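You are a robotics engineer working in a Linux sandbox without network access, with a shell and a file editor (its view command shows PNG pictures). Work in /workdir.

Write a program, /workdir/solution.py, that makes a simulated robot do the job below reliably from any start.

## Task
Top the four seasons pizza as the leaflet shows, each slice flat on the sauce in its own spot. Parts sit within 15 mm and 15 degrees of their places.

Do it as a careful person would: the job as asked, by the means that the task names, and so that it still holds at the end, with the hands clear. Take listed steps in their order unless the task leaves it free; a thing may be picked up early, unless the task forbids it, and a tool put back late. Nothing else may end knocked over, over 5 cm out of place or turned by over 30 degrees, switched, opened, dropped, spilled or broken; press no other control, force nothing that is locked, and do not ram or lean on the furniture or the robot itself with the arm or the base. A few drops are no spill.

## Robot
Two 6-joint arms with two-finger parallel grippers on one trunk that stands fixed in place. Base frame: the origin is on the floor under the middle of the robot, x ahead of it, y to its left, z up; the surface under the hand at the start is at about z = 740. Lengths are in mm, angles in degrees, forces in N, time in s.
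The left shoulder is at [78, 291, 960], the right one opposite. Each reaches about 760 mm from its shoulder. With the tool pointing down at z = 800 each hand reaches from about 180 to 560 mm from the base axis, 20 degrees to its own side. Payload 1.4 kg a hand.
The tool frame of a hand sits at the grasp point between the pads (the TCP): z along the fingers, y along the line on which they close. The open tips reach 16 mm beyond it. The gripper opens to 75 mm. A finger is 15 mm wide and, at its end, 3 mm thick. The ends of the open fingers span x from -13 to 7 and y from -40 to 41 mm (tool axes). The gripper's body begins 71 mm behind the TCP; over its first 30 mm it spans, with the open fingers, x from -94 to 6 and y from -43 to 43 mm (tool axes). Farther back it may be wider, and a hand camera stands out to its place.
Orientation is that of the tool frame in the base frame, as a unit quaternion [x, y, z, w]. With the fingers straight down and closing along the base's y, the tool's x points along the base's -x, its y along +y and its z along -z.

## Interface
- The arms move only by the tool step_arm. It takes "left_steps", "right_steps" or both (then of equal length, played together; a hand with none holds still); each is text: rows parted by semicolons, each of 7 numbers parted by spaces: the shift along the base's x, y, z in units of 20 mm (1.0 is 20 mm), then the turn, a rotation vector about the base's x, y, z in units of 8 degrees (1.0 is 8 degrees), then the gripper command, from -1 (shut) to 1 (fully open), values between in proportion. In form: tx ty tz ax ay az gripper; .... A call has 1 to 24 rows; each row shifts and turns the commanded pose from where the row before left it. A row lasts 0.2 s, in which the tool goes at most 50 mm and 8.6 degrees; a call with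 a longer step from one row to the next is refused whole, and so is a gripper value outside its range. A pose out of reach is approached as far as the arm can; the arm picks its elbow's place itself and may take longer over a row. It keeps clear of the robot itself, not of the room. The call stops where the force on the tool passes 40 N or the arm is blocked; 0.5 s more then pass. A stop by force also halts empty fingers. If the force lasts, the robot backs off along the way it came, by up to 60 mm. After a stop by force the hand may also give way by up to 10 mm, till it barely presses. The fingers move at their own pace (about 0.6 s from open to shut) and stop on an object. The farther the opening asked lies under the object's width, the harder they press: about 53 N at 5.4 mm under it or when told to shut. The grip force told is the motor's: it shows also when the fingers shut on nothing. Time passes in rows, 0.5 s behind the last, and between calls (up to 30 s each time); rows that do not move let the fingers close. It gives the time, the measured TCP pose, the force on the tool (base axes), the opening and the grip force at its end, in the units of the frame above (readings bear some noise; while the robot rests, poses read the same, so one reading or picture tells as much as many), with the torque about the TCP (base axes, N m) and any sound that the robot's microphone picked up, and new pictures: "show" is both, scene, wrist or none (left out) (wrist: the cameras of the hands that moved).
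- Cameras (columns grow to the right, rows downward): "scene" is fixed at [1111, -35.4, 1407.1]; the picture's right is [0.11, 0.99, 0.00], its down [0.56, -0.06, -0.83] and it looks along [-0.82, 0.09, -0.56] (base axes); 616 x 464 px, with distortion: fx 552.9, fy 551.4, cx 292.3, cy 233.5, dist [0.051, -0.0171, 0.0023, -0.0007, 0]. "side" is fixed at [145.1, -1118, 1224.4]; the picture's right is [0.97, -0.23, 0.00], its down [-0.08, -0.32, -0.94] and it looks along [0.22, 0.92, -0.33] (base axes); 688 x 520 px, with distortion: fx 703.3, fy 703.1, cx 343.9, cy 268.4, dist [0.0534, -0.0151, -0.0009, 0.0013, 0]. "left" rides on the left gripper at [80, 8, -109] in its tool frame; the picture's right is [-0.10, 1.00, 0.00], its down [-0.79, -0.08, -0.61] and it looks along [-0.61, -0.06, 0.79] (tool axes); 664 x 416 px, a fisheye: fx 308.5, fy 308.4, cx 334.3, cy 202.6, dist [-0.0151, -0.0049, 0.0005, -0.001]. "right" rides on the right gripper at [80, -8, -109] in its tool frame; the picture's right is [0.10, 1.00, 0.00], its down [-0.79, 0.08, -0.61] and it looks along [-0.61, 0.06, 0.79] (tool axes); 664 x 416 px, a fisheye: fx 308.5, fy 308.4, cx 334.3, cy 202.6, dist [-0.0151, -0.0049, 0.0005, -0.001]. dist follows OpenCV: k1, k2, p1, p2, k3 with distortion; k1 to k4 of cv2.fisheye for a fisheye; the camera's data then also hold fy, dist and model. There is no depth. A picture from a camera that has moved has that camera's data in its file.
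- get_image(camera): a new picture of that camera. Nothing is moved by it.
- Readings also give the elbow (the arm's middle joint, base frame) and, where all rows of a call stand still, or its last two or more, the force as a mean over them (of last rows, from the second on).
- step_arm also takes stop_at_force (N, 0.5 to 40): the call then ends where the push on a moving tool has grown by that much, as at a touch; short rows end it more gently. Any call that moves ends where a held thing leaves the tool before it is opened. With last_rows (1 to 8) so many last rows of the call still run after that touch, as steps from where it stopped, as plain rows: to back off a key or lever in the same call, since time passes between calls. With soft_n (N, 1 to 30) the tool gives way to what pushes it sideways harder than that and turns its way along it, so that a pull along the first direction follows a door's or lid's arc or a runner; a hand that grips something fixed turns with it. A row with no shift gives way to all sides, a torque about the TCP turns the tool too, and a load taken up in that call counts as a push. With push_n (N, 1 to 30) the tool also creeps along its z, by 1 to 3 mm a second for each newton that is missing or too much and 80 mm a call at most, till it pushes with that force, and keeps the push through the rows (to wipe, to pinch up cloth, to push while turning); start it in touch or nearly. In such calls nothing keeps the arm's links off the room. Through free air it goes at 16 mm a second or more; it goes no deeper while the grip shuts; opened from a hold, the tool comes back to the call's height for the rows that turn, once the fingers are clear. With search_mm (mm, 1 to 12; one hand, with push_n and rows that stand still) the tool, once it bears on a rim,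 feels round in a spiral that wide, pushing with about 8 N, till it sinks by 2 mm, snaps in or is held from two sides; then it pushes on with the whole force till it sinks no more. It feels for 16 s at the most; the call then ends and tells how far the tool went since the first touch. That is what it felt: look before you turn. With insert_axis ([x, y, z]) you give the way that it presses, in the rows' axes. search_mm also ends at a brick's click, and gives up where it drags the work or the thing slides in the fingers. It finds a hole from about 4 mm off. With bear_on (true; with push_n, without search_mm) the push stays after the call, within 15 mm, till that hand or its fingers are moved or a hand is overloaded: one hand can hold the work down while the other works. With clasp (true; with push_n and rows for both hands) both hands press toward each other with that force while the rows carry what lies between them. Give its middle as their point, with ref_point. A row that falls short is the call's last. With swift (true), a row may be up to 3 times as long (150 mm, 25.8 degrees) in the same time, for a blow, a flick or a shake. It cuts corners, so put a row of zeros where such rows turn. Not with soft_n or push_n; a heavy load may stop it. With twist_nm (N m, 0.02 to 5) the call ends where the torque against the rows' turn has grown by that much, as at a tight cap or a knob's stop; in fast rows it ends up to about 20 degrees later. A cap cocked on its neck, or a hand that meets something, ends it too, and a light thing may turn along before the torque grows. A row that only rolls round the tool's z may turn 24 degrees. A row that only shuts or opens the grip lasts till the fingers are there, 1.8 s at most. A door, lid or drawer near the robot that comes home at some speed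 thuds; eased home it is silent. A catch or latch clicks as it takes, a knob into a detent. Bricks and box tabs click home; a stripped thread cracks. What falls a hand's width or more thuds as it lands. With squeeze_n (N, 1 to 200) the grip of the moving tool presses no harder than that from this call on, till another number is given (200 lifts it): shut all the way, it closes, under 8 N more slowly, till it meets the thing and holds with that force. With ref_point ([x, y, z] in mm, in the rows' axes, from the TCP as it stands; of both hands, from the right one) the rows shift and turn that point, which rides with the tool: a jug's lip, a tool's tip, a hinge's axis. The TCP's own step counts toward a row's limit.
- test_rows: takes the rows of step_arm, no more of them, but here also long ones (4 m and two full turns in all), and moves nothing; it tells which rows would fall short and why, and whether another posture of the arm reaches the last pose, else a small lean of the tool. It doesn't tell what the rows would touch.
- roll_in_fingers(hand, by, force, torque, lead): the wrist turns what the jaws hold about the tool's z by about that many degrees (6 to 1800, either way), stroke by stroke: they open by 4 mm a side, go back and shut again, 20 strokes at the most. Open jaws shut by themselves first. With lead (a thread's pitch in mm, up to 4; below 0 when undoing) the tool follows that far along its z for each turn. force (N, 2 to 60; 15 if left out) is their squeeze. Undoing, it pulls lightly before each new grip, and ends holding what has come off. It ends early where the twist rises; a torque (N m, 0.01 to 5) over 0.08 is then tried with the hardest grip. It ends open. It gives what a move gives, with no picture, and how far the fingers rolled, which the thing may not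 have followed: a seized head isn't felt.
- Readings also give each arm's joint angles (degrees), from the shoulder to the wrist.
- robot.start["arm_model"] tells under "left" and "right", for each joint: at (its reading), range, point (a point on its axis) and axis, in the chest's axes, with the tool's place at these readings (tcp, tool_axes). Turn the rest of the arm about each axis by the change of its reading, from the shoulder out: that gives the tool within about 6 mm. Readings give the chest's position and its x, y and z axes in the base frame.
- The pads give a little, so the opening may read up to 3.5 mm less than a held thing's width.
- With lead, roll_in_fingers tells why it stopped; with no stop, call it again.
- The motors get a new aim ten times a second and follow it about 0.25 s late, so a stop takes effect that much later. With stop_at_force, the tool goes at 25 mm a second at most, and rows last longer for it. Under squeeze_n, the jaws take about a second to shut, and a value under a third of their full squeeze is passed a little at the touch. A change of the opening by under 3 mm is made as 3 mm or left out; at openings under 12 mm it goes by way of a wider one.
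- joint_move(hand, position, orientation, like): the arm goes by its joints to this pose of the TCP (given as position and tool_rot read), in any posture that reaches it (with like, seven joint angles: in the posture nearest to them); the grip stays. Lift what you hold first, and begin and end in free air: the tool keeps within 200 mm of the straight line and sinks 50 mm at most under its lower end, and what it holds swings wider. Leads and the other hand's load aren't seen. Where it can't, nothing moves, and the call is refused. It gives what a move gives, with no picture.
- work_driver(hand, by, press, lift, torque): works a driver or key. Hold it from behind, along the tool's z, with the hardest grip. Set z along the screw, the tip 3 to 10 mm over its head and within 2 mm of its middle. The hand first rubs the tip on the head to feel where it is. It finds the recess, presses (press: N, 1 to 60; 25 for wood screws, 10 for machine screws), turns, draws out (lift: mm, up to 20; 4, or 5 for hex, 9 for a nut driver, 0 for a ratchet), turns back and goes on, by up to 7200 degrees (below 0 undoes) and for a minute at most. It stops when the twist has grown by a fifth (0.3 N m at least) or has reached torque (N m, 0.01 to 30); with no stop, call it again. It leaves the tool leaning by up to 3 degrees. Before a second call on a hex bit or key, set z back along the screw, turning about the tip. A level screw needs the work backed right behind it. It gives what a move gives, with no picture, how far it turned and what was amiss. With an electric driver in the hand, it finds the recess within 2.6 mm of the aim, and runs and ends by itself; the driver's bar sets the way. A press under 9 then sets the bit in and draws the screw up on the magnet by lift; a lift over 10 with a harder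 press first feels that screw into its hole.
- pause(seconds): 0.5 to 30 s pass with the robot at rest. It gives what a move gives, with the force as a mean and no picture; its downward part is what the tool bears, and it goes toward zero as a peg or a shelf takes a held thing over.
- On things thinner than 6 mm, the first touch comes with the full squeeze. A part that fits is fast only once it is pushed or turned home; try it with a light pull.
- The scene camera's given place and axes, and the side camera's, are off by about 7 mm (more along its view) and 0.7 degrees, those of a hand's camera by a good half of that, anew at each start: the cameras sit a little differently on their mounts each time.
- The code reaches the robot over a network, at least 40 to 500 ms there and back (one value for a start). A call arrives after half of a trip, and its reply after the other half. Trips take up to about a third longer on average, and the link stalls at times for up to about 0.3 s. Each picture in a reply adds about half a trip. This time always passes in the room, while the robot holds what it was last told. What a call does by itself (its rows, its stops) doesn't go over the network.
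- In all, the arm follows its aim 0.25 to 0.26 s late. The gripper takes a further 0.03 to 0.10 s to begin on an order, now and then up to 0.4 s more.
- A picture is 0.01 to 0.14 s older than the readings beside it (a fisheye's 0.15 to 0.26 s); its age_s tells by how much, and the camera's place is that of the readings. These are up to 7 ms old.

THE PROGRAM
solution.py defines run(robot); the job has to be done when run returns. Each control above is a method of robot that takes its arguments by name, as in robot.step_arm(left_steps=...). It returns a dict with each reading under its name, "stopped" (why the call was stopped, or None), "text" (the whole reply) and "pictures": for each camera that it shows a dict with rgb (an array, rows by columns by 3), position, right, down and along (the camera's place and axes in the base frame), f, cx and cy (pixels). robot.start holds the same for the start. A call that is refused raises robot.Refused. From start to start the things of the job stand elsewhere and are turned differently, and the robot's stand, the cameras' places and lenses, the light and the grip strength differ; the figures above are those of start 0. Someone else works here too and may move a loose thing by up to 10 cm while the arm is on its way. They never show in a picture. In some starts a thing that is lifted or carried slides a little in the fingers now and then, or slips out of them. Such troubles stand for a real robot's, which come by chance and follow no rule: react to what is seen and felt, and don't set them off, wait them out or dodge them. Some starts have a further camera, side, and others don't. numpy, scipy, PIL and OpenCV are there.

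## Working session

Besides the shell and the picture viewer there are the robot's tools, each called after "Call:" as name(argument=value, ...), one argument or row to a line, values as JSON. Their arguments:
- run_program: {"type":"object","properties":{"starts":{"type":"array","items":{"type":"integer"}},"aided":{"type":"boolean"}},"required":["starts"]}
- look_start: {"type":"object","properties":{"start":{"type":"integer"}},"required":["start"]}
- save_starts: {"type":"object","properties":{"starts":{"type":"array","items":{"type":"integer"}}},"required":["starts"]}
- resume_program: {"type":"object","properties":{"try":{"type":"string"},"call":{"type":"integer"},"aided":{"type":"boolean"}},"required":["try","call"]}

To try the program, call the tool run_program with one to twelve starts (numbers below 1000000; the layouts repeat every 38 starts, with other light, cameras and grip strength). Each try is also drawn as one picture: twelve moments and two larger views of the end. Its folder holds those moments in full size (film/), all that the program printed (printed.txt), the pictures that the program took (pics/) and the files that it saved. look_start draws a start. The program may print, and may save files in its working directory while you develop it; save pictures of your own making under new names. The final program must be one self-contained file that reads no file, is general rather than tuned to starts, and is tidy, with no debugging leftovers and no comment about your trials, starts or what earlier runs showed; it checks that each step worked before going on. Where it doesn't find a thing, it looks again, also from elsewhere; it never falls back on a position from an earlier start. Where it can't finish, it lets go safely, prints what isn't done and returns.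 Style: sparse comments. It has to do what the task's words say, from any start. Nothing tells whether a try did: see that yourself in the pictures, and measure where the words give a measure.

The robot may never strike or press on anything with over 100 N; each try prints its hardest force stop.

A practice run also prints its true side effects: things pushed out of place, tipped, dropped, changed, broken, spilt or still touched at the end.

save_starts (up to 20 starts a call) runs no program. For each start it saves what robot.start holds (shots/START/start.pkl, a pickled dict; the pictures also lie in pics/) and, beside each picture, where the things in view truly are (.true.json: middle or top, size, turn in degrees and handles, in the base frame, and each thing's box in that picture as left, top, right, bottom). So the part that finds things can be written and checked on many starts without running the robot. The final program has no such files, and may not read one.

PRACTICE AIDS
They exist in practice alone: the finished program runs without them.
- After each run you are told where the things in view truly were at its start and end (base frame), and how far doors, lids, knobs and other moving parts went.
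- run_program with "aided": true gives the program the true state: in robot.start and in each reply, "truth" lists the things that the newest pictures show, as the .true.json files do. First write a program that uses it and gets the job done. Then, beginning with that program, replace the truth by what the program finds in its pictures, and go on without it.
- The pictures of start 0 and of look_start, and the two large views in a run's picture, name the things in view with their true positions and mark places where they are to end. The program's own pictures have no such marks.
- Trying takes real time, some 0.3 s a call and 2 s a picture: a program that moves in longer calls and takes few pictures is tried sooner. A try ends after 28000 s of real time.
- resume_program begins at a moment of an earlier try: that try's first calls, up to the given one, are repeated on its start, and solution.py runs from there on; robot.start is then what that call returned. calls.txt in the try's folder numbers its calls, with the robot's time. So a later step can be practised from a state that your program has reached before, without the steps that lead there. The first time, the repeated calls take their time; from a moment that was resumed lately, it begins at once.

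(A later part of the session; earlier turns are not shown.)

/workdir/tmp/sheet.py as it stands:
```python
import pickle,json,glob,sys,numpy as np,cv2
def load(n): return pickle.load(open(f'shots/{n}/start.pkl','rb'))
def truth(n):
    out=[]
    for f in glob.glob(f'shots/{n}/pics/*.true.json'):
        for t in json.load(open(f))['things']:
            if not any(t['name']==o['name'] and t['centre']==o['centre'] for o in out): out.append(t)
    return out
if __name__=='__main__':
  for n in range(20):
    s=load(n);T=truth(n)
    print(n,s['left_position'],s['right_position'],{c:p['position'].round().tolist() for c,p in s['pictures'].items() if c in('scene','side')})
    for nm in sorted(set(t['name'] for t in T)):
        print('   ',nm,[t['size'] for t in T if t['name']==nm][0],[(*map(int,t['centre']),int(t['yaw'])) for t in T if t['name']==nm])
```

```bash
cd /workdir; cat > tmp/sheet2.py <<'E'
import sys; sys.path.insert(0,'tmp')
from sheet import *
for n in range(20,40):
    s=load(n);T=truth(n)
    print(n,[round(v) for v in s['left_position']],[round(v) for v in s['right_position']],{c:[int(v) for v in p['position']] for c,p in s['pictures'].items() if c in('scene','side')})
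    print('   ',' | '.join(nm[:6]+str([(int(t['centre'][0]),int(t['centre'][1])) for t in T if t['name']==nm]).replace(' ','') for nm in sorted(set(t['name'] for t in T)) if nm[:4] in ('pizz','toma','mozz','roun','mush')), [t['tilt'] for t in T if t['name']=='pizza base'])
ims=[]
for n in range(12):
    im=load(n)['pictures']['scene']['rgb']; im=cv2.resize(im,(480,360),interpolation=cv2.INTER_AREA).copy(); cv2.putText(im,str(n),(5,25),0,0.9,(255,255,0),2); ims.append(im)
cv2.imwrite('tmp/a.png',np.vstack([np.hstack(ims[i:i+4]) for i in range(0,12,4)])[:,:,::-1])
im=load(0)['pictures']['side']['rgb'][120:350,410:650]
cv2.imwrite('tmp/b.png',cv2.resize(im,None,fx=4,fy=4,interpolation=cv2.INTER_CUBIC)[:,:,::-1])
E
python3 tmp/sheet2.py
```

```text
20 [311, 240, 1030] [290, -420, 967] {'scene': [36, -379, 1652], 'side': [295, 716, 1546]}
    mozzar[(664,-175)] | mushro[(407,300),(487,302),(567,304)] | pizza [(484,170)] | tomato[(686,432),(499,404),(402,372)] [0]
21 [248, 479, 1006] [309, -132, 972] {'scene': [857, -469, 1603], 'side': [253, -147, 1808]}
    mozzar[(575,-244)] | mushro[(400,251),(480,251),(560,251)] | pizza [(507,100)] | round [(461,26)] | tomato[(699,309),(626,412),(318,362)] [0]
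22 [264, 65, 991] [326, -222, 970] {'scene': [975, 29, 1588], 'side': [-520, 820, 2124]}
    mozzar[(502,-254)] | mushro[(350,251),(430,251),(510,251)] | pizza [(430,-125)] | tomato[(436,313),(253,380),(609,303)] [0]
23 [306, 130, 970] [276, -448, 968] {'scene': [690, -714, 1458], 'side': [-344, 845, 2189]}
    mozzar[(569,-230)] | mushro[(368,304),(448,304),(528,304)] | pizza [(452,-4)] | tomato[(259,383),(421,457),(369,379)] [0]
24 [343, 195, 970] [275, -450, 969] {'scene': [1027, -177, 1644], 'side': [-161, 1007, 2200]}
    mozzar[(565,-232)] | mushro[(400,251),(480,251),(560,251)] | pizza [(479,80)] | tomato[(567,421),(311,367),(381,415)] [0]
25 [275, 448, 969] [249, -477, 1003] {'scene': [150, 470, 1686], 'side': [889, -347, 1686]}
    mozzar[(567,-237)] | mushro[(365,245),(445,246),(525,248)] | pizza [(472,-131)] | tomato[(438,420),(558,412),(469,317)] [0]
26 [322, 93, 970] [248, -485, 969] {'scene': [809, -690, 1543], 'side': [219, 98, 1862]}
    mozzar[(565,-245)] | mushro[(441,256),(521,252),(601,249)] | pizza [(410,-120)] | round [(454,-7)] | tomato[(624,399),(603,328),(457,341)] [0]
27 [311, 121, 970] [316, -106, 970] {'scene': [1059, 95, 1546], 'side': [209, -804, 1360]}
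    mozzar[(562,-304)] | mushro[(335,191),(415,195),(495,196)] | pizza [(364,78)] | round [(436,-41)] | tomato[(582,341),(599,274),(416,265)] [1]
28 [338, 201, 970] [322, -92, 970] {'scene': [935, -497, 1545], 'side': [107, -712, 1380]}
    mozzar[(657,-286)] | mushro[(440,243),(520,245),(600,247)] | pizza [(481,76)] | tomato[(699,291),(403,416),(622,306)] [0]
29 [300, 148, 970] [311, -120, 970] {'scene': [814, -587, 1547], 'side': [39, 664, 1432]}
    mozzar[(553,-265)] | mushro[(400,201),(480,201),(560,201)] | pizza [(491,88)] | round [(500,-49)] | tomato[(649,333),(429,369),(523,371)] [1]
30 [286, 423, 968] [231, -498, 969] {'scene': [195, -648, 1629], 'side': [1210, -391, 1487]}
    mozzar[(614,-344)] | mushro[(450,151),(530,151),(610,151)] | pizza [(539,-82)] | tomato[(368,256),(451,238),(502,311)] [0]
31 [233, 493, 971] [288, -428, 968] {'scene': [1028, -743, 1163], 'side': [200, 1013, 1779]}
    mozzar[(602,-183)] | mushro[(450,301),(530,301),(610,301)] | pizza [(587,98)] | tomato[(544,468),(429,466),(358,353)] [0]
32 [264, 66, 1017] [295, -157, 970] {'scene': [-32, -1157, 1265], 'side': [-520, 1029, 1848]}
    mozzar[(489,-329)] | mushro[(274,197),(354,198),(434,198)] | pizza [(342,-90)] | round [(360,-49)] | tomato[(294,359),(457,367),(388,267)] [0]
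33 [247, 480, 968] [318, -99, 970] {'scene': [988, -798, 1634], 'side': [240, -673, 1441]}
    mozzar[(562,-204)] | mushro[(350,301),(430,301),(510,301)] | pizza [(400,6)] | round [(384,51)] | tomato[(267,338),(337,395),(595,463)] [0]
34 [279, 437, 968] [242, -486, 969] {'scene': [393, -708, 1601], 'side': [87, 510, 1623]}
    mozzar[(612,-305)] | mushro[(450,188),(530,193),(610,198)] | pizza [(559,-75)] | tomato[(492,370),(532,294),(388,369)] [0]
35 [339, 205, 969] [270, -43, 969] {'scene': [76, 810, 1418], 'side': [808, -308, 1608]}
    mozzar[(507,-172)] | mushro[(350,301),(430,301),(510,301)] | pizza [(343,104)] | tomato[(266,346),(548,464),(493,363)] [0]
36 [311, 118, 970] [242, -491, 970] {'scene': [294, -793, 1480], 'side': [877, 469, 1616]}
    mozzar[(604,-316)] | mushro[(400,201),(480,201),(560,201)] | pizza [(577,-119)] | tomato[(395,365),(471,357),(649,348)] [0]
37 [298, 150, 993] [307, -128, 970] {'scene': [1125, -91, 1795], 'side': [-289, 592, 1257]}
    mozzar[(501,-207)] | mushro[(300,301),(380,301),(460,301)] | pizza [(334,-20)] | round [(357,60)] | tomato[(374,360),(226,332),(301,371)] [0]
38 [281, 179, 1009] [315, -110, 970] {'scene': [968, -223, 1518], 'side': [73, -585, 1936]}
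    mozzar[(512,-208)] | mushro[(308,306),(387,297),(467,288)] | pizza [(367,39)] | tomato[(356,400),(471,380),(225,417)] [0]
39 [300, 149, 991] [259, -470, 1012] {'scene': [262, -518, 1700], 'side': [97, 391, 1700]}
    mozzar[(601,-233)] | mushro[(400,251),(480,251),(560,251)] | pizza [(533,-85)] | tomato[(436,349),(555,416),(457,419)] [0]
```

View /workdir/tmp/a.png

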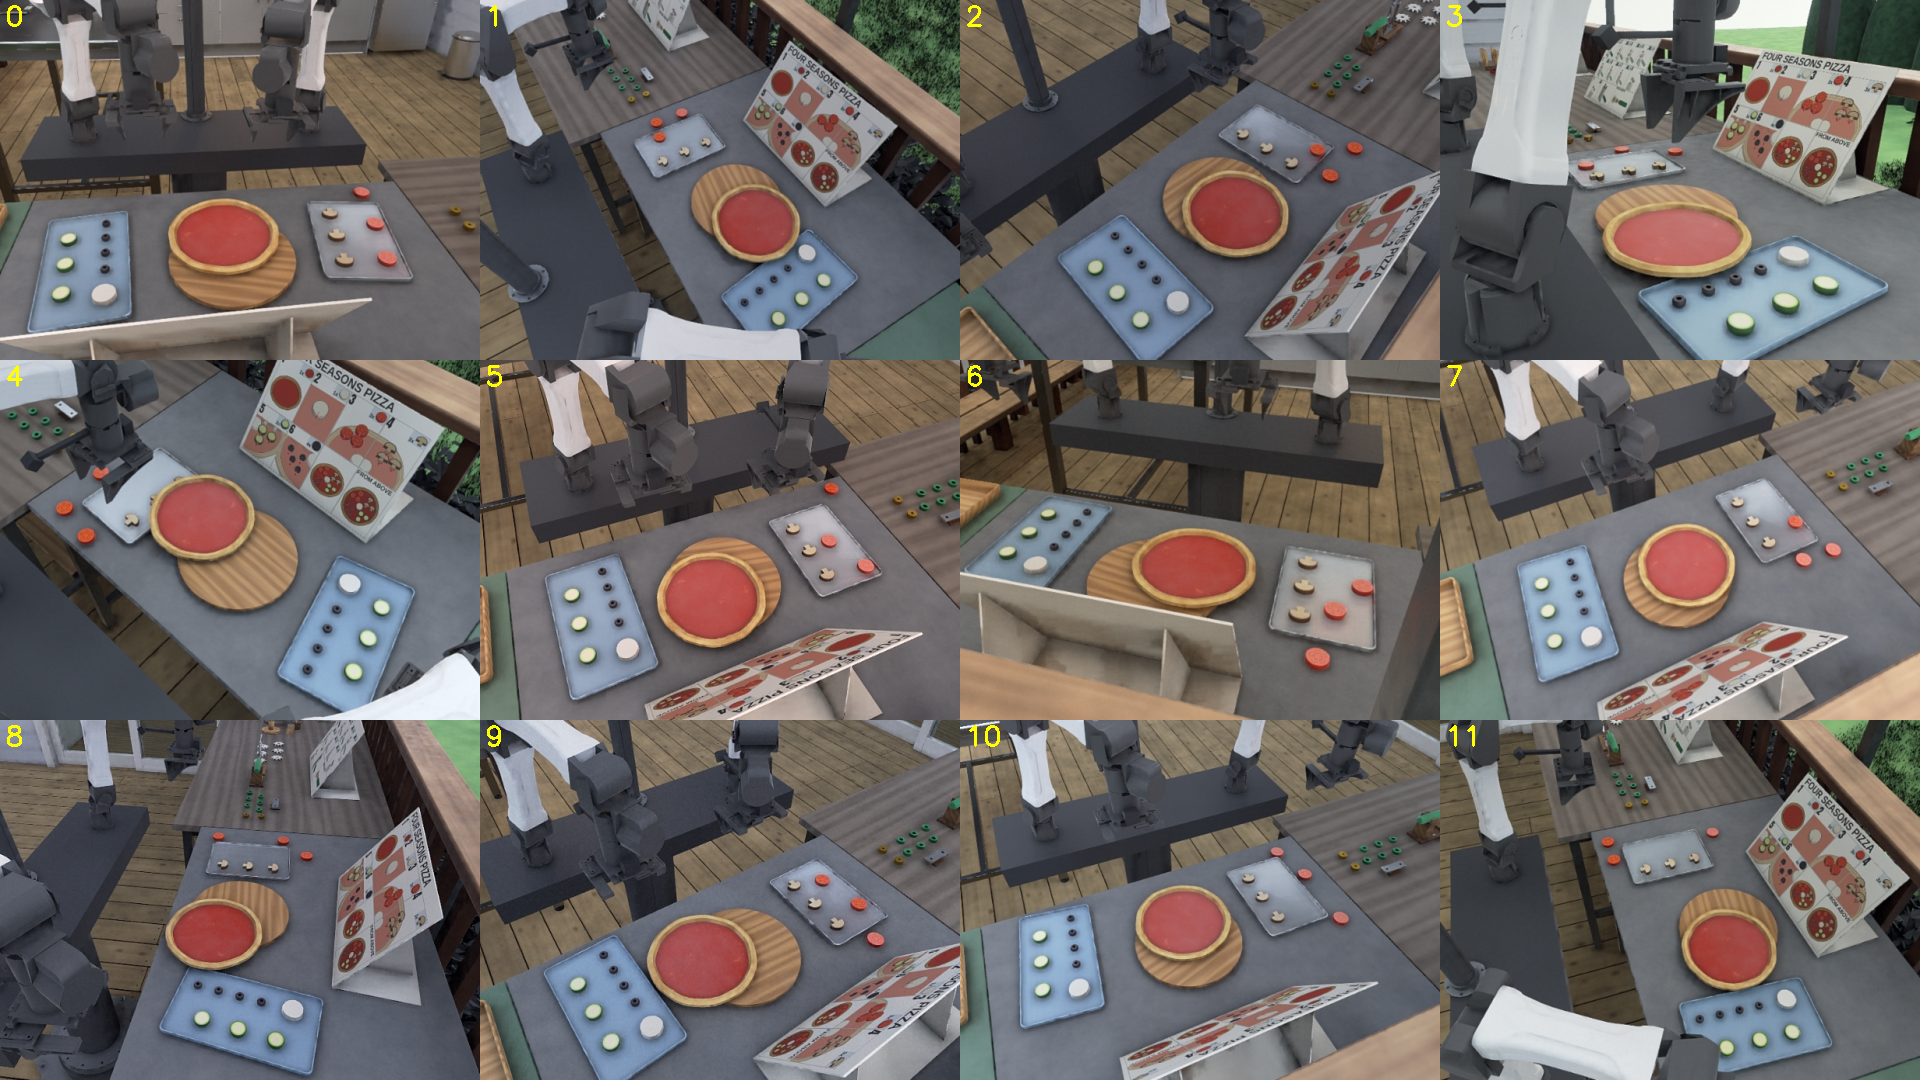

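View /workdir/tmp/b.png

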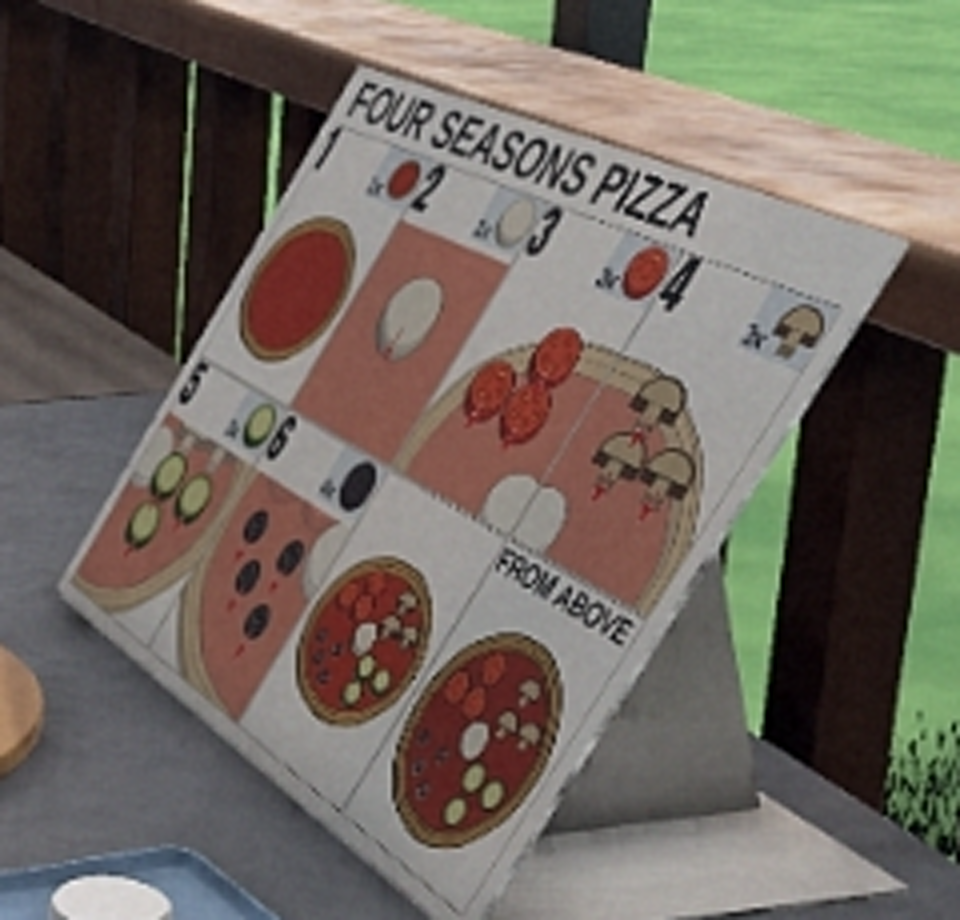

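```bash
cd /workdir
cat > tmp/kin.py <<'E'
import numpy as np
from scipy.spatial.transform import Rotation as Rot
def rot(axis,a):
    x,y,z=axis; c,s=np.cos(a),np.sin(a); C=1-c
    return np.array([[c+x*x*C,x*y*C-z*s,x*z*C+y*s],[y*x*C+z*s,c+y*y*C,y*z*C-x*s],[z*x*C-y*s,z*y*C+x*s,c+z*z*C]])
class Arm:
    def __init__(s,start,side):
        m=start['arm_model'][side]; k=[i for i,r in enumerate(m['range']) if r[1]>r[0]]
        s.k=k
        c=np.array(start['chest position']); A=np.array(start['chest axes']).T
        s.q0=np.radians(np.array(m['at'])[k]); s.lim=np.radians(np.array(m['range'])[k])
        s.pt=np.array(m['point'])[k]@A.T+c; ax=np.array(m['axis'])[k]@A.T; s.ax=ax/np.linalg.norm(ax,axis=1)[:,None]
        s.tcp=A@np.array(m['tcp'])+c; s.R0=Rot.from_matrix(A@np.array(m['tool_axes']).T).as_matrix()
    def fk(s,q):
        R=np.eye(3);t=np.zeros(3);P=[];Z=[]
        for i in range(6):
            P.append(R@s.pt[i]+t);Z.append(R@s.ax[i])
            r=rot(s.ax[i],q[i]-s.q0[i]); t=t+R@(s.pt[i]-r@s.pt[i]); R=R@r
        return R@s.tcp+t,R@s.R0,np.array(P),np.array(Z)
    def ik(s,p,R,q=None,margin=0,it=40):
        q=s.q0.copy() if q is None else q.copy()
        lo,hi=s.lim[:,0]+np.radians(margin),s.lim[:,1]-np.radians(margin)
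        for _ in range(it):
            t,Rt,P,Z=s.fk(q)
            e=np.r_[p-t,200*Rot.from_matrix(R@Rt.T).as_rotvec()]
            if np.linalg.norm(e)<0.2: break
            J=np.vstack([np.cross(Z,t-P).T,200*Z.T])
            d=np.linalg.solve(J.T@J+25*np.eye(6),J.T@e); d*=min(1,0.4/np.abs(d).max())
            q=np.clip(q+d,lo,hi)
        return q,np.linalg.norm(e)
def tool(yaw,pitch):
    return Rot.from_euler('z',yaw,degrees=True).as_matrix()@Rot.from_euler('y',-pitch,degrees=True).as_matrix()@np.diag([-1.,1,-1])
E
cat > tmp/reach.py <<'E'
import sys; sys.path.insert(0,'tmp')
from sheet import *; from kin import *
s=load(0); A=Arm(s,'left')
print(np.linalg.norm(np.diff(A.pt,axis=0),axis=1))
for e in (96,130,150,160,165,170,175):
    q=A.q0.copy(); q[2]=np.radians(e); P=A.fk(q)[2]; print(e,np.linalg.norm(P[3]-P[1]))
for e in (2,10,13,20,30,60):
    q=A.q0.copy(); q[2]=np.radians(e); P=A.fk(q)[2]; print(e,np.linalg.norm(P[3]-P[1]))
print('max radial reach of fingertip at z=748; rows pitch, cols yaw rel. to radial')
yaws=range(0,181,15)
print('     ',*['%4d'%y for y in yaws])
for pitch in (-40,-30,-20,-10,0,10,20,25,30,35,40,45):
    row=[]
    for yaw in yaws:
        R=tool(yaw,pitch); best=0; q=np.radians([0,40,60,60,90,-min(yaw,110)])
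        for r in range(380,760,5):
            p=np.array([60+r,300,748.])-16*R[:,2]
            q2,e=A.ik(p,R,q,margin=2)
            if e<1: best=r;q=q2
            elif best: break
        row.append(best)
    print('%4d '%pitch,*['%4d'%y for y in row])
E
python3 tmp/reach.py
```

```text
[ 45.52570773 264.03927798 252.24333522  83.85845365  53.06948512]
96 388.94116539485265
130 272.76490041556525
150 192.6132765274592
160 150.2357402908224
165 128.62604866764286
170 106.80567581197565
175 84.84250635752186
2 513.578482231347
10 516.0083080706262
13 516.2719530048936
20 515.511990835612
30 511.0943804718815
60 474.79826893989855
max radial reach of fingertip at z=748; rows pitch, cols yaw rel. to radial
         0   15   30   45   60   75   90  105  120  135  150  165  180
 -40     0    0    0    0    0  435  495  555    0    0    0    0    0
 -30     0    0    0  385  420  465  510    0    0    0    0    0    0
 -20   395  400  410  430  455  485  520    0    0    0    0    0    0
 -10   445  445  455  465  485  505    0    0    0    0    0    0    0
   0   490  490  495  500  510  520    0    0    0    0    0    0    0
  10   535  535  535  535  535  535  535    0    0    0    0    0    0
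  20   580  580  575  565  555  545  530    0    0    0    0    0    0
  25   605  600  595  580  565  550  530    0    0    0    0    0    0
  30   625  620  610  595  575  550  525    0    0    0    0    0    0
  35   645  640  630  610  585  555  525    0    0    0    0    0    0
  40   665  660  650  625  595  555  515    0    0    0    0    0    0
  45   685  680  665  640  605  560  510    0    0    0    0    0    0
```

```bash
cd /workdir; cat > tmp/ov.py <<'E'
import sys; sys.path.insert(0,'tmp')
from sheet import *
for n in range(38):
    T=truth(n); pz=[t for t in T if t['name']=='pizza base'][0]; c=np.array(pz['centre'][:2])
    d=[(t['name'][:4],int(np.linalg.norm(np.array(t['centre'][:2])-c)-125),t['tilt']) for t in T if t['name'][:4] in('toma','mozz','mush','cour','oliv')]
    far=max(np.hypot(t['centre'][0]-60,abs(t['centre'][1])-300) for t in T if t['name'][:4] in('toma','mozz','mush','cour','oliv'))
    print(n,len(d),'far',int(far),'pizzaL',int(np.hypot(c[0]-60,c[1]-300)),'pizzaR',int(np.hypot(c[0]-60,c[1]+300)),pz['foot_top_z'],[x for x in d if x[1]<35 or x[2]])
E
python3 tmp/ov.py
```

```text
0 14 far 461 pizzaL 402 pizzaR 457 [753.0, 770.0] []
1 14 far 545 pizzaL 609 pizzaR 519 [753.0, 770.0] [('oliv', 32, 0)]
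2 14 far 581 pizzaL 478 pizzaR 615 [753.0, 770.0] []
3 14 far 551 pizzaL 467 pizzaR 393 [753.0, 770.0] [('oliv', 25, 0), ('oliv', 19, 0), ('oliv', 30, 0)]
4 14 far 565 pizzaL 478 pizzaR 666 [753.0, 773.0] [('mush', -1, 0), ('mush', -1, 0)]
5 14 far 427 pizzaL 541 pizzaR 426 [753.0, 770.0] []
6 14 far 643 pizzaL 523 pizzaR 608 [753.0, 770.0] []
7 14 far 541 pizzaL 532 pizzaR 494 [753.0, 770.0] []
8 14 far 644 pizzaL 507 pizzaR 489 [753.0, 770.0] []
9 14 far 582 pizzaL 563 pizzaR 462 [753.0, 770.0] []
10 14 far 518 pizzaL 500 pizzaR 451 [753.0, 770.0] []
11 14 far 657 pizzaL 626 pizzaR 581 [753.0, 770.0] []
12 14 far 611 pizzaL 465 pizzaR 506 [753.0, 770.0] []
13 14 far 553 pizzaL 494 pizzaR 481 [753.0, 770.0] []
14 14 far 506 pizzaL 450 pizzaR 575 [753.0, 770.0] []
15 14 far 490 pizzaL 326 pizzaR 562 [753.0, 772.0] [('mush', 2, 0), ('mush', 17, 0)]
16 14 far 539 pizzaL 588 pizzaR 413 [753.0, 770.0] [('mozz', 29, 0), ('oliv', 23, 0), ('oliv', 6, 0), ('oliv', 31, 0)]
17 14 far 590 pizzaL 616 pizzaR 452 [753.0, 772.0] [('oliv', 6, 0), ('oliv', -11, 0), ('oliv', -7, 0), ('oliv', 13, 0)]
18 14 far 615 pizzaL 529 pizzaR 529 [753.0, 770.0] [('mozz', 31, 0), ('oliv', 24, 0), ('oliv', 15, 0)]
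19 14 far 639 pizzaL 570 pizzaR 655 [753.0, 770.0] []
20 14 far 639 pizzaL 443 pizzaR 632 [753.0, 772.0] [('mush', 26, 0), ('mush', 7, 0), ('mush', 32, 0)]
21 14 far 639 pizzaL 489 pizzaR 599 [753.0, 770.0] [('mush', 28, 0)]
22 14 far 549 pizzaL 563 pizzaR 409 [753.0, 770.0] [('mozz', 22, 0), ('oliv', 29, 0), ('oliv', 14, 0)]
23 14 far 513 pizzaL 496 pizzaR 491 [753.0, 770.0] []
24 14 far 521 pizzaL 473 pizzaR 565 [753.0, 770.0] []
25 14 far 510 pizzaL 596 pizzaR 445 [753.0, 772.0] [('mozz', 17, 0), ('oliv', 9, 0), ('oliv', -1, 0)]
26 14 far 572 pizzaL 546 pizzaR 393 [753.0, 770.0] [('oliv', 21, 0), ('oliv', 19, 0), ('oliv', 33, 0)]
27 14 far 539 pizzaL 376 pizzaR 485 [753.0, 772.0] [('mush', -8, 0), ('mush', 2, 0)]
28 14 far 639 pizzaL 476 pizzaR 564 [753.0, 770.0] []
29 14 far 589 pizzaL 480 pizzaR 579 [753.0, 773.0] [('mush', 20, 0), ('mush', -11, 0), ('mush', 7, 0)]
30 14 far 569 pizzaL 612 pizzaR 526 [753.0, 770.0] []
31 14 far 554 pizzaL 564 pizzaR 660 [753.0, 770.0] []
32 14 far 429 pizzaL 481 pizzaR 351 [753.0, 770.0] []
33 14 far 559 pizzaL 449 pizzaR 457 [753.0, 770.0] []
34 14 far 559 pizzaL 624 pizzaR 547 [753.0, 770.0] []
35 14 far 514 pizzaL 344 pizzaR 493 [753.0, 770.0] []
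36 14 far 590 pizzaL 665 pizzaR 547 [753.0, 770.0] []
37 14 far 450 pizzaL 421 pizzaR 391 [753.0, 770.0] []
```

```bash
cd /workdir; cat > solution.py <<'E'
import numpy as np, pickle
from scipy.spatial.transform import Rotation as Rot
def tool(yaw,pitch):
    return Rot.from_euler('z',yaw,degrees=True).as_matrix()@Rot.from_euler('y',-pitch,degrees=True).as_matrix()@np.diag([-1.,1,-1])
def run(robot):
    st=robot.start; log=[]
    print({k:v for k,v in st.items() if k not in('pictures','text','arm_model')})
    cmd={h:[np.array(st[h+'_position']),Rot.from_quat(st[h+'_tool_rot']).as_matrix()] for h in('left','right')}
    def go(h,p,R,g=1,show='wrist',hold=2):
        p=np.array(p,float); d=p-cmd[h][0]; w=Rot.from_matrix(R@cmd[h][1].T).as_rotvec(degrees=True)
        n=int(max(1,np.ceil(np.linalg.norm(d)/35),np.ceil(np.linalg.norm(w)/7)))
        rows=[' '.join('%.4f'%v for v in [*d/n/20,*w/n/8,g])]*n+['0 0 0 0 0 0 %g'%g]*hold
        r=robot.step_arm(**{h+'_steps':';'.join(rows)},show=show)
        cmd[h]=[p,R]
        Rm=Rot.from_quat(r[h+'_tool_rot']).as_matrix()
        print(h,p,'err',np.round(np.array(r[h+'_position'])-p,1),Rot.from_matrix(Rm@R.T).as_rotvec(degrees=True).round(1),r[h+'_contact_force'],r[h+'_width'],r['stopped'],r['time'])
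        log.append(r); return r
    go('left',[300,330,970],tool(0,0))
    go('right',[450,-60,990],tool(10,45))
    go('right',[560,-60,990],tool(10,50))
    go('right',[600,-60,950],tool(5,55))
    r=go('right',[630,-60,920],tool(5,55)); print(r['text'])
    go('right',[600,60,960],tool(15,55))
    go('right',[400,20,930],tool(20,10))
    go('right',[400,20,860],tool(20,10))
    go('right',[400,20,860],tool(20,10),g=0)
    go('right',[400,20,860],tool(20,10),g=-1,hold=4)
    go('right',[330,-300,900],tool(0,0))
    go('right',[330,-300,820],tool(0,0))
    go('right',[330,-300,900],tool(0,0))
    go('left',[400,330,900],tool(0,0))
    go('left',[400,300,820],tool(0,0))
    go('left',[400,300,900],tool(0,0),show='both')
    pickle.dump(log,open('log.pkl','wb'))
E
```

```text
(no output)
```

Call:
run_program(
  starts=[0],
  aided=true,
)

```text
start 0: the program ran to its end; ended at 32 s after 16 calls; force stops 0; side effects: none; picture: runs/004_start0/film.png
truly, at the start (base frame, mm): pizza base middle [367.0, 39.0, 761.0], turned -46.0 degrees; mozzarella slice middle [512.0, -208.0, 750.0], turned -84.0 degrees; tomato slice middle [356.0, 400.0, 749.0], turned 167.0 degrees; tomato slice middle [471.0, 380.0, 749.0], turned 60.0 degrees; tomato slice middle [225.0, 417.0, 745.0], turned -84.0 degrees; mushroom slice middle [308.0, 306.0, 749.0], turned -96.0 degrees; mushroom slice middle [387.0, 297.0, 749.0], turned -96.0 degrees; mushroom slice middle [467.0, 288.0, 749.0], turned -96.0 degrees; courgette slice middle [342.0, -307.0, 749.0], turned -84.0 degrees; courgette slice middle [422.0, -298.0, 749.0], turned -84.0 degrees; courgette slice middle [501.0, -289.0, 749.0], turned -84.0 degrees; olive ring middle [294.0, -231.0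, 749.0], turned -84.0 degrees; olive ring middle [343.0, -226.0, 749.0], turned -84.0 degrees; olive ring middle [393.0, -220.0, 749.0], turned -84.0 degrees; olive ring middle [443.0, -215.0, 749.0], turned -84.0 degrees; round pizza board middle [433.0, 51.0, 746.0], turned -102.0 degrees
truly, at the end (base frame, mm): pizza base middle [367.0, 39.0, 761.0], turned -46.0 degrees; mozzarella slice middle [512.0, -208.0, 750.0], turned -84.0 degrees; tomato slice middle [356.0, 400.0, 749.0], turned 167.0 degrees; tomato slice middle [471.0, 380.0, 749.0], turned 60.0 degrees; tomato slice middle [225.0, 417.0, 745.0], turned -84.0 degrees; mushroom slice middle [308.0, 306.0, 749.0], turned -96.0 degrees; mushroom slice middle [387.0, 297.0, 749.0], turned -96.0 degrees; mushroom slice middle [467.0, 288.0, 749.0], turned -96.0 degrees; courgette slice middle [342.0, -307.0, 749.0], turned -84.0 degrees; courgette slice middle [422.0, -298.0, 749.0], turned -84.0 degrees; courgette slice middle [501.0, -289.0, 749.0], turned -84.0 degrees; olive ring middle [294.0, -231.0, 749.0], turned -84.0 degrees; olive ring middle [343.0, -226.0, 749.0], turned -84.0 degrees; olive ring middle [393.0, -220.0, 749.0], turned -84.0 degrees; olive ring middle [443.0, -215.0, 749.0], turned -84.0 degrees; steel topping tray middle [392.0, 337.0, 745.0], turned -96.0 degrees
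p_z': [744.0, 755.0]}, {'name': 'round pizza board', 'centre': [433.0, 51.0, 746.0], 'size': [272.0, 272.0, 13.0], 'yaw': -102.0, 'tilt': 0, 'foot_top_z': [740.0, 753.0]}]}
left [300. 330. 970.] err [-0.6 -0.8  0. ] [0.3 0.1 0.3] [-1.0, -0.1, -0.5] 75.1 None 2.2
right [450. -60. 990.] err [0.3 0.1 1. ] [ 0.4  0.3 -0.2] [1.9, 0.7, 1.3] 75.1 None 4.8
right [560. -60. 990.] err [-1.7 -0.5  0.1] [-0.2  0.1 -0.1] [-2.3, -0.7, -0.4] 75.1 None 6.9
right [600. -60. 950.] err [-0.5  1.3  3.7] [ 0.1 -0.1  0.5] [-0.3, 0.0, 0.8] 75.1 None 8.4
right [630. -60. 920.] err [-2.8 -0.8  0.9] [-0.   0.4 -0.2] [-3.4, -2.1, 0.2] 75.1 None 10.0
time: 10.0
left_position: [299.6, 329.2, 970.1]
left_tool_rot: [-0.003, 1.0, 0.003, -0.001]
left_contact_force: [-1.3, -0.8, -0.6]
left_mean force: [-1.11, -0.59, -0.53]
left_ft_torque: [0.04, 0.02, -0.01]
left_width: 75.1
left_finger_force: 0.1
left_joint angles: [-5.8, 2.9, 0.0, 103.8, 73.3, 90.3, -5.5]
left_elbow: [92.9, 302.9, 1223.9]
right_position: [627.2, -60.8, 920.9]
right_tool_rot: [-0.037, 0.888, 0.019, 0.458]
right_contact_force: [-3.4, -2.1, 0.2]
right_mean force: [-5.62, -2.79, -0.36]
right_ft_torque: [-0.01, 0.04, -0.05]
right_width: 75.1
right_finger_force: 0.1
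right_joint angles: [26.7, 44.8, 0.0, 70.3, 12.3, 107.7, 13.0]
right_elbow: [244.0, -207.1, 1147.2]
right joints allow a turn about the tool's z of: [100.0, -130.0]
chest position: [0.1, 0.2, 960.0]
chest axes: [[1.0, 0.0, 0.0], [0.0, 1.0, 0.0], [0.0, 0.0, 1.0]]
right [600.  60. 960.] err [ 0.1 -1.3  2.3] [ 0.3 -0.3  0. ] [-3.6, -2.3, -0.5] 75.1 None 11.9
right [400.  20. 930.] err [ 1.1 -1.1 -0.6] [-0.4 -0.2 -0. ] [-2.4, -1.4, -1.2] 75.1 None 14.4
right [400.  20. 860.] err [ 0.7 -0.5  2.9] [-0.2 -0.4 -0. ] [2.0, 1.1, 1.5] 75.1 None 16.0
right [400.  20. 860.] err [ 0.6 -0.5  2.8] [-0.1 -0.3 -0. ] [2.2, 1.2, 1.2] 38.1 None 17.7
right [400.  20. 860.] err [ 0.4 -0.4  2.8] [-0.1 -0.3 -0. ] [2.0, 2.5, 0.8] 0.0 None 19.7
right [ 330. -300.  900.] err [ 1.8 -0.7 -3.1] [-0.2 -0.1 -0.3] [2.9, 0.5, 0.4] 74.7 None 22.8
right [ 330. -300.  820.] err [ 1.  -0.8  1.7] [-0.2 -0.3 -0.2] [0.7, 0.7, 1.6] 74.7 None 24.5
right [ 330. -300.  900.] err [-0.3 -0.8 -3.1] [-0.2  0.3 -0.2] [0.1, 0.6, -1.7] 74.7 None 26.3
left [400. 330. 900.] err [-2.9  1.8  1.1] [0.2 0.5 0. ] [-3.7, -0.6, -0.9] 75.1 None 28.2
left [400. 300. 820.] err [1.  0.8 2.4] [ 0.2 -0.2  0. ] [-0.1, -0.5, 0.7] 75.1 None 30.0
left [400. 300. 900.] err [-1.2  0.8 -4.3] [0.2 0.6 0. ] [-0.9, 0.3, -1.8] 75.1 None 31.7
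```

```bash
cd /workdir; ls runs/004_start0 runs/004_start0/pics | tr '\n' ' '; head -c 600 runs/004_start0/calls.txt; cat > tmp/mont.py <<'E'
import sys,cv2,numpy as np
def mont(files,out,cols=2,scale=1.0,flip=False):
    ims=[]
    for f in files:
        im=cv2.imread(f) if isinstance(f,str) else f
        if flip: im=im[::-1,::-1]
        im=cv2.resize(im,None,fx=scale,fy=scale,interpolation=cv2.INTER_CUBIC if scale>1 else cv2.INTER_AREA)
        if isinstance(f,str): cv2.putText(im,f.split('/')[-1][:-4],(3,14),0,0.5,(0,255,255),1)
        ims.append(im)
    H=max(i.shape[0] for i in ims);W=max(i.shape[1] for i in ims)
    ims=[np.pad(i,((0,H-i.shape[0]),(0,W-i.shape[1]),(0,0))) for i in ims]
    while len(ims)%cols: ims.append(ims[0]*0)
    cv2.imwrite(out,np.vstack([np.hstack(ims[i:i+cols]) for i in range(0,len(ims),cols)]))
if __name__=='__main__':
    mont(sys.argv[4:],sys.argv[1],int(sys.argv[2]),float(sys.argv[3]))
E
python3 tmp/mont.py tmp/a.png 3 1 $(ls runs/004_start0/pics/*right.png | sed -n '3,13p') runs/004_start0/pics/*left.png | true; python3 tmp/mont.py tmp/a.png 3 0.95 $(ls runs/004_start0/pics/*right.png | sed -n '3,11p')
```

```text
runs/004_start0: calls.txt film film.png log.pkl pics printed.txt solution.py  runs/004_start0/pics: 000_left.json 000_left.png 000_right.json 000_right.png 000_scene.json 000_scene.png 000_side.json 000_side.png 001_left.json 001_left.png 002_right.json 002_right.png 003_right.json 003_right.png 005_right.json 005_right.png 006_right.json 006_right.png 007_right.json 007_right.png 009_right.json 009_right.png 010_right.json 010_right.png 011_right.json 011_right.png 013_right.json 013_right.png 014_right.json 014_right.png 016_right.json 016_right.png 017_right.json 017_right.png 018_left.json 018_left.png 020_left.json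 020_left.png 021_left.json 021_left.png 021_scene.json 021_scene.png 1 2.2 s step_arm
2 4.8 s step_arm
3 6.9 s step_arm
4 8.4 s step_arm
5 10.0 s step_arm
6 11.9 s step_arm
7 14.4 s step_arm
8 16.0 s step_arm
9 17.7 s step_arm
10 19.7 s step_arm
11 22.8 s step_arm
12 24.5 s step_arm
13 26.3 s step_arm
14 28.2 s step_arm
15 30.0 s step_arm
16 31.7 s step_arm
```

View /workdir/tmp/a.png

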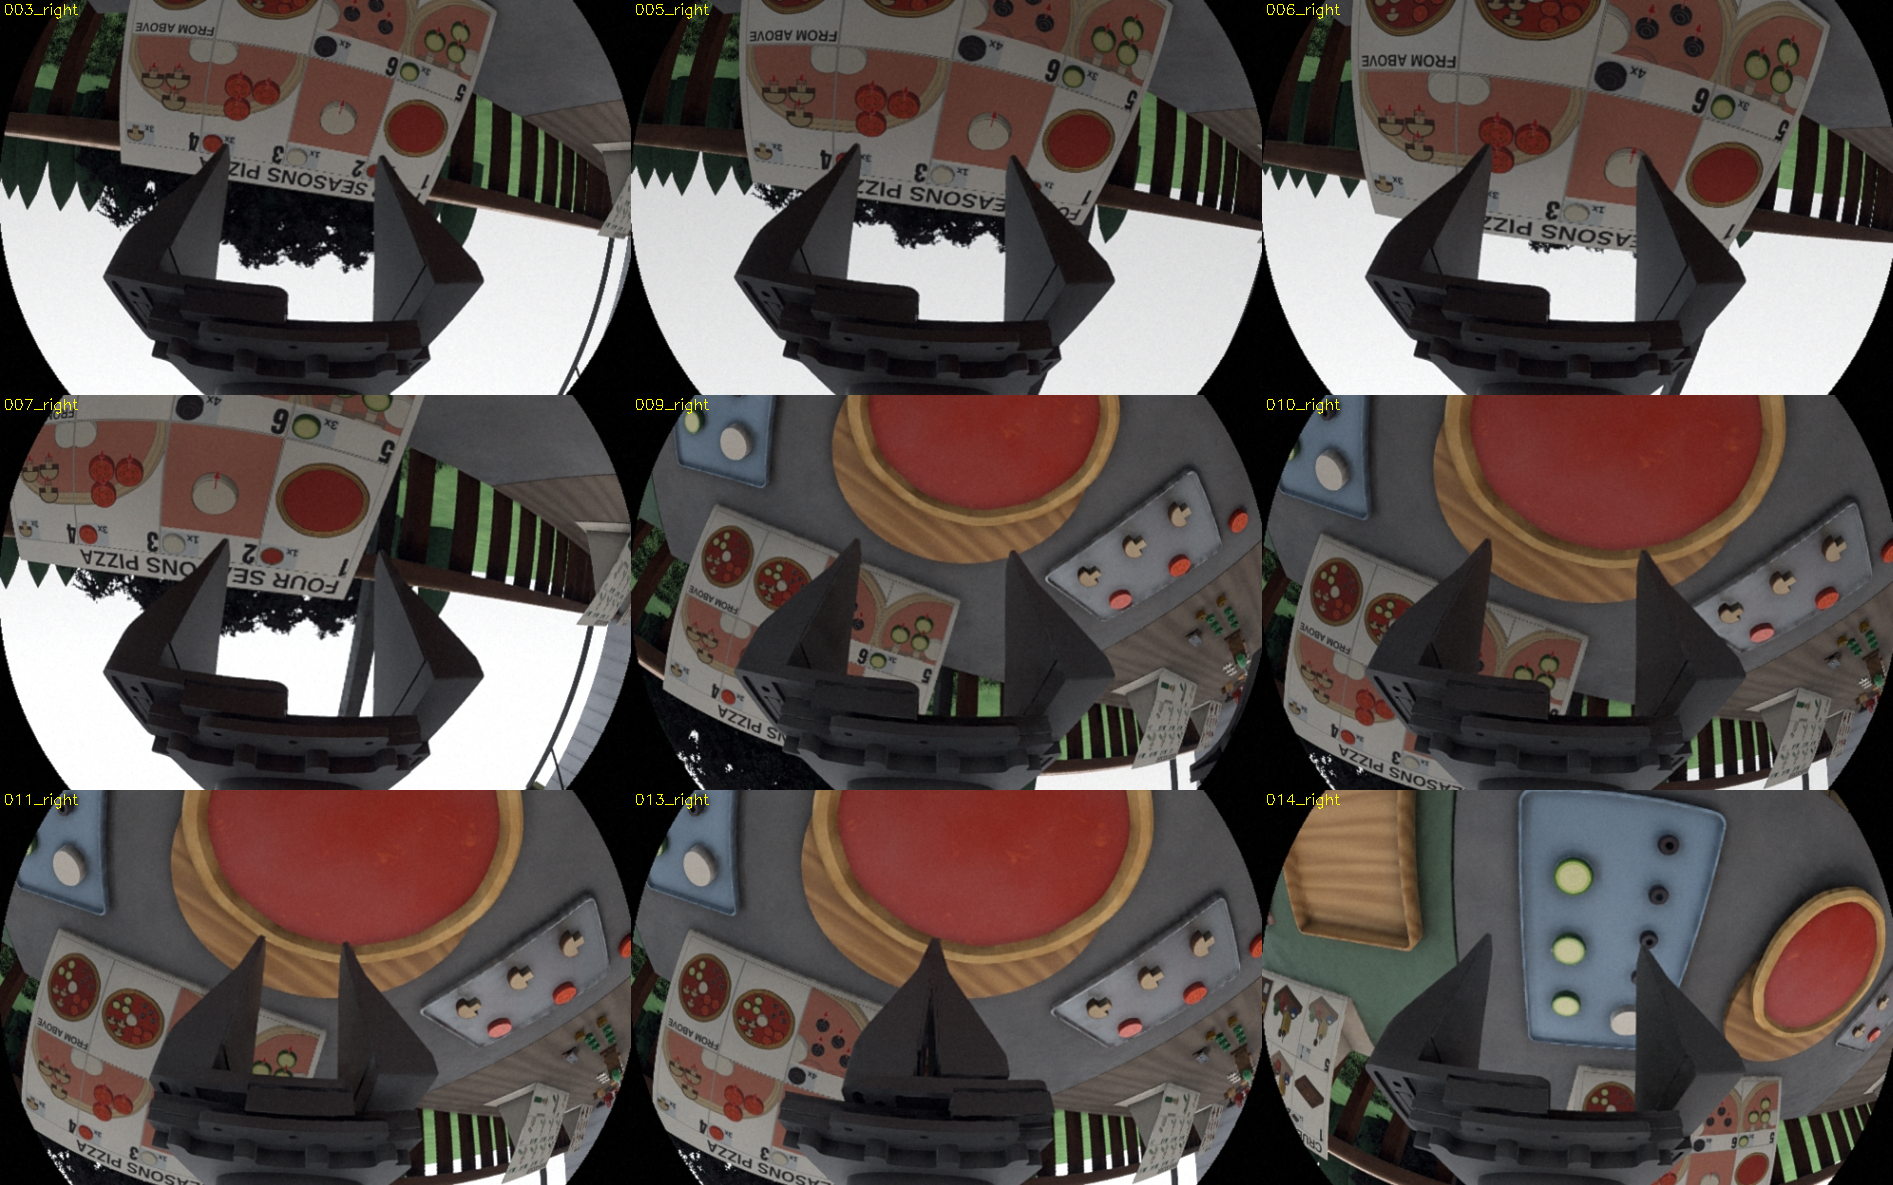

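View /workdir/runs/004_start0/film.png

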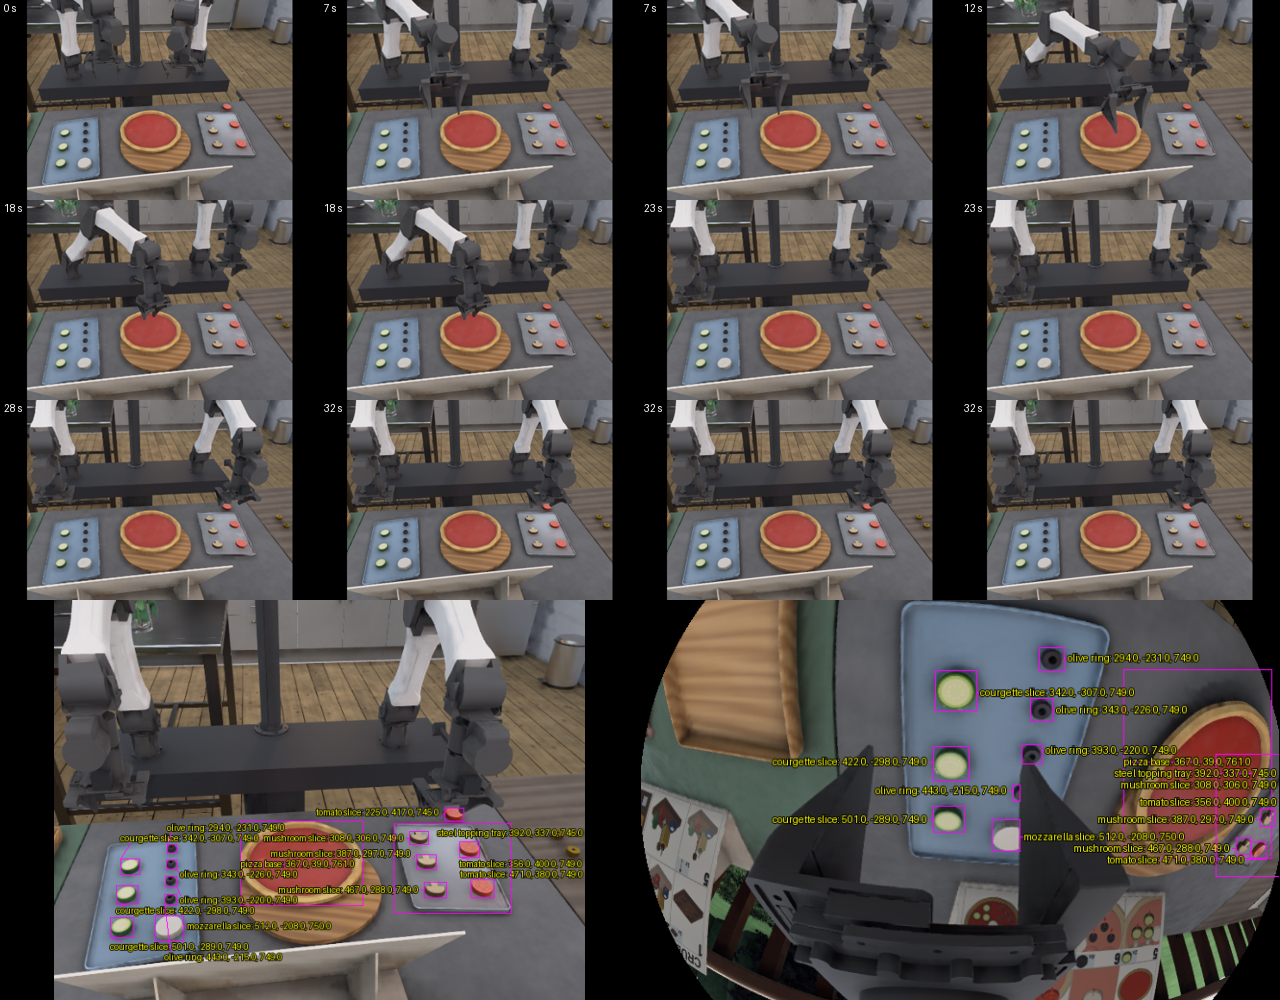

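```bash
cd /workdir; cat > tmp/cam.py <<'E'
import numpy as np,cv2,json
def loadpic(f):
    p=json.load(open(f[:-4]+'.json')); p={k:(np.array(v) if isinstance(v,list) else v) for k,v in p.items()}
    p['rgb']=cv2.imread(f)[:,:,::-1].copy(); return p
def KD(p): return np.array([[p['f'],0,p['cx']],[0,p['fy'],p['cy']],[0,0,1.]]),np.array(p['dist'],float)
def Rc(p): return np.array([p['right'],p['down'],p['along']]).T
def rays(p,uv):
    uv=np.array(uv,float).reshape(-1,2); K,D=KD(p)
    if p['model']=='fisheye':
        x=(uv-K[:2,2])/[K[0,0],K[1,1]]; td=np.linalg.norm(x,axis=1); t=td.copy()
        for _ in range(8): t=td/(1+D[0]*t**2+D[1]*t**4+D[2]*t**6+D[3]*t**8)
        d=np.c_[x*(np.sin(t)/np.maximum(td,1e-9))[:,None],np.cos(t)]
    else:
        x=cv2.undistortPoints(uv[:,None],K,D)[:,0]; d=np.c_[x,np.ones(len(x))]; d/=np.linalg.norm(d,axis=1)[:,None]
    return d@Rc(p).T
def proj(p,X):
    c=(np.array(X,float).reshape(-1,3)-p['position'])@Rc(p); K,D=KD(p)
    if p['model']=='fisheye':
        r=np.hypot(c[:,0],c[:,1]); t=np.arctan2(r,c[:,2]); td=t*(1+D[0]*t**2+D[1]*t**4+D[2]*t**6+D[3]*t**8)
        return c[:,:2]*(td/np.maximum(r,1e-9))[:,None]*[K[0,0],K[1,1]]+K[:2,2]
    return cv2.projectPoints(c,np.zeros(3),np.zeros(3),K,D)[0][:,0]
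def onz(p,uv,z):
    d=rays(p,uv); return p['position']+d*((z-p['position'][2])/d[:,2])[:,None]
def tri(obs):
    A=np.zeros((3,3));b=np.zeros(3)
    for p,uv in obs:
        d=rays(p,uv)[0]; M=np.eye(3)-np.outer(d,d); A+=M;b+=M@p['position']
    return np.linalg.solve(A,b)
def plane(p,o,u,v,w,h,s):
    a,b=np.meshgrid((np.arange(int(w*s))+.5)/s,(np.arange(int(h*s))+.5)/s)
    X=o+a[...,None]*u+b[...,None]*v; m=proj(p,X).reshape(*a.shape,2).astype(np.float32)
    return cv2.remap(p['rgb'],m[...,0],m[...,1],cv2.INTER_CUBIC)
E
cat > tmp/t.py <<'E'
import sys; sys.path.insert(0,'tmp')
from cam import *
sd=loadpic('runs/004_start0/pics/000_side.png'); sc=loadpic('runs/004_start0/pics/000_scene.png')
print('TL',tri([(sd,(410+358/4,120+65/4)),(sc,(476,384))]))
print('BL',onz(sd,(410+58/4,120+595/4),742),'BR',onz(sd,(410+485/4,120+935/4),742))
r=loadpic('runs/004_start0/pics/009_right.png')
print('from above',tri([(sd,(410+478/4,120+738/4)),(r,((727-631)/.95,(556-395)/.95))]))
print('TR',tri([(sd,(410+908/4,120+242/4)),(r,((663-631)/.95,(690-395)/.95))]))
E
python3 tmp/t.py
```

```text
TL [ 777.51938861  175.26080573 1003.12067681]
BL [[628.05500363 179.00259563 742.        ]] BR [[ 653.33603564 -232.27856819  742.        ]]
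from above [ 641.88498841 -213.54839177  800.83889546]
TR [ 758.3026568  -278.3514511   995.92346575]
```

```bash
cd /workdir; python3 - <<'E'
s=open('solution.py').read()
i=s.index("    go('left',[300,330,970]"); j=s.index("    pickle.dump")
body='''    go('right',[450,-180,920],tool(0,30),show='none')
    for p,yaw,pit in [([600,-180,860],0,30),([625,-180,850],0,35),([635,-160,845],0,38),([635,-200,845],0,38),([630,-130,845],0,35),([625,-70,845],5,35),([610,-70,830],5,40),([610,-20,845],10,38)]:
        go('right',p,tool(yaw,pit))
    go('right',[450,-250,920],tool(0,20),show='none')
    go('left',[450,120,920],tool(0,30),show='none')
    for p,yaw,pit in [([610,120,850],0,35),([610,30,850],-5,35)]:
        go('left',p,tool(yaw,pit))
    go('left',[400,60,960],tool(-20,0))
    go('left',[420,40,900],tool(-20,-5),show='both')
'''
open('solution.py','w').write(s[:i]+body+s[j:])
E
```

```text
(no output)
```

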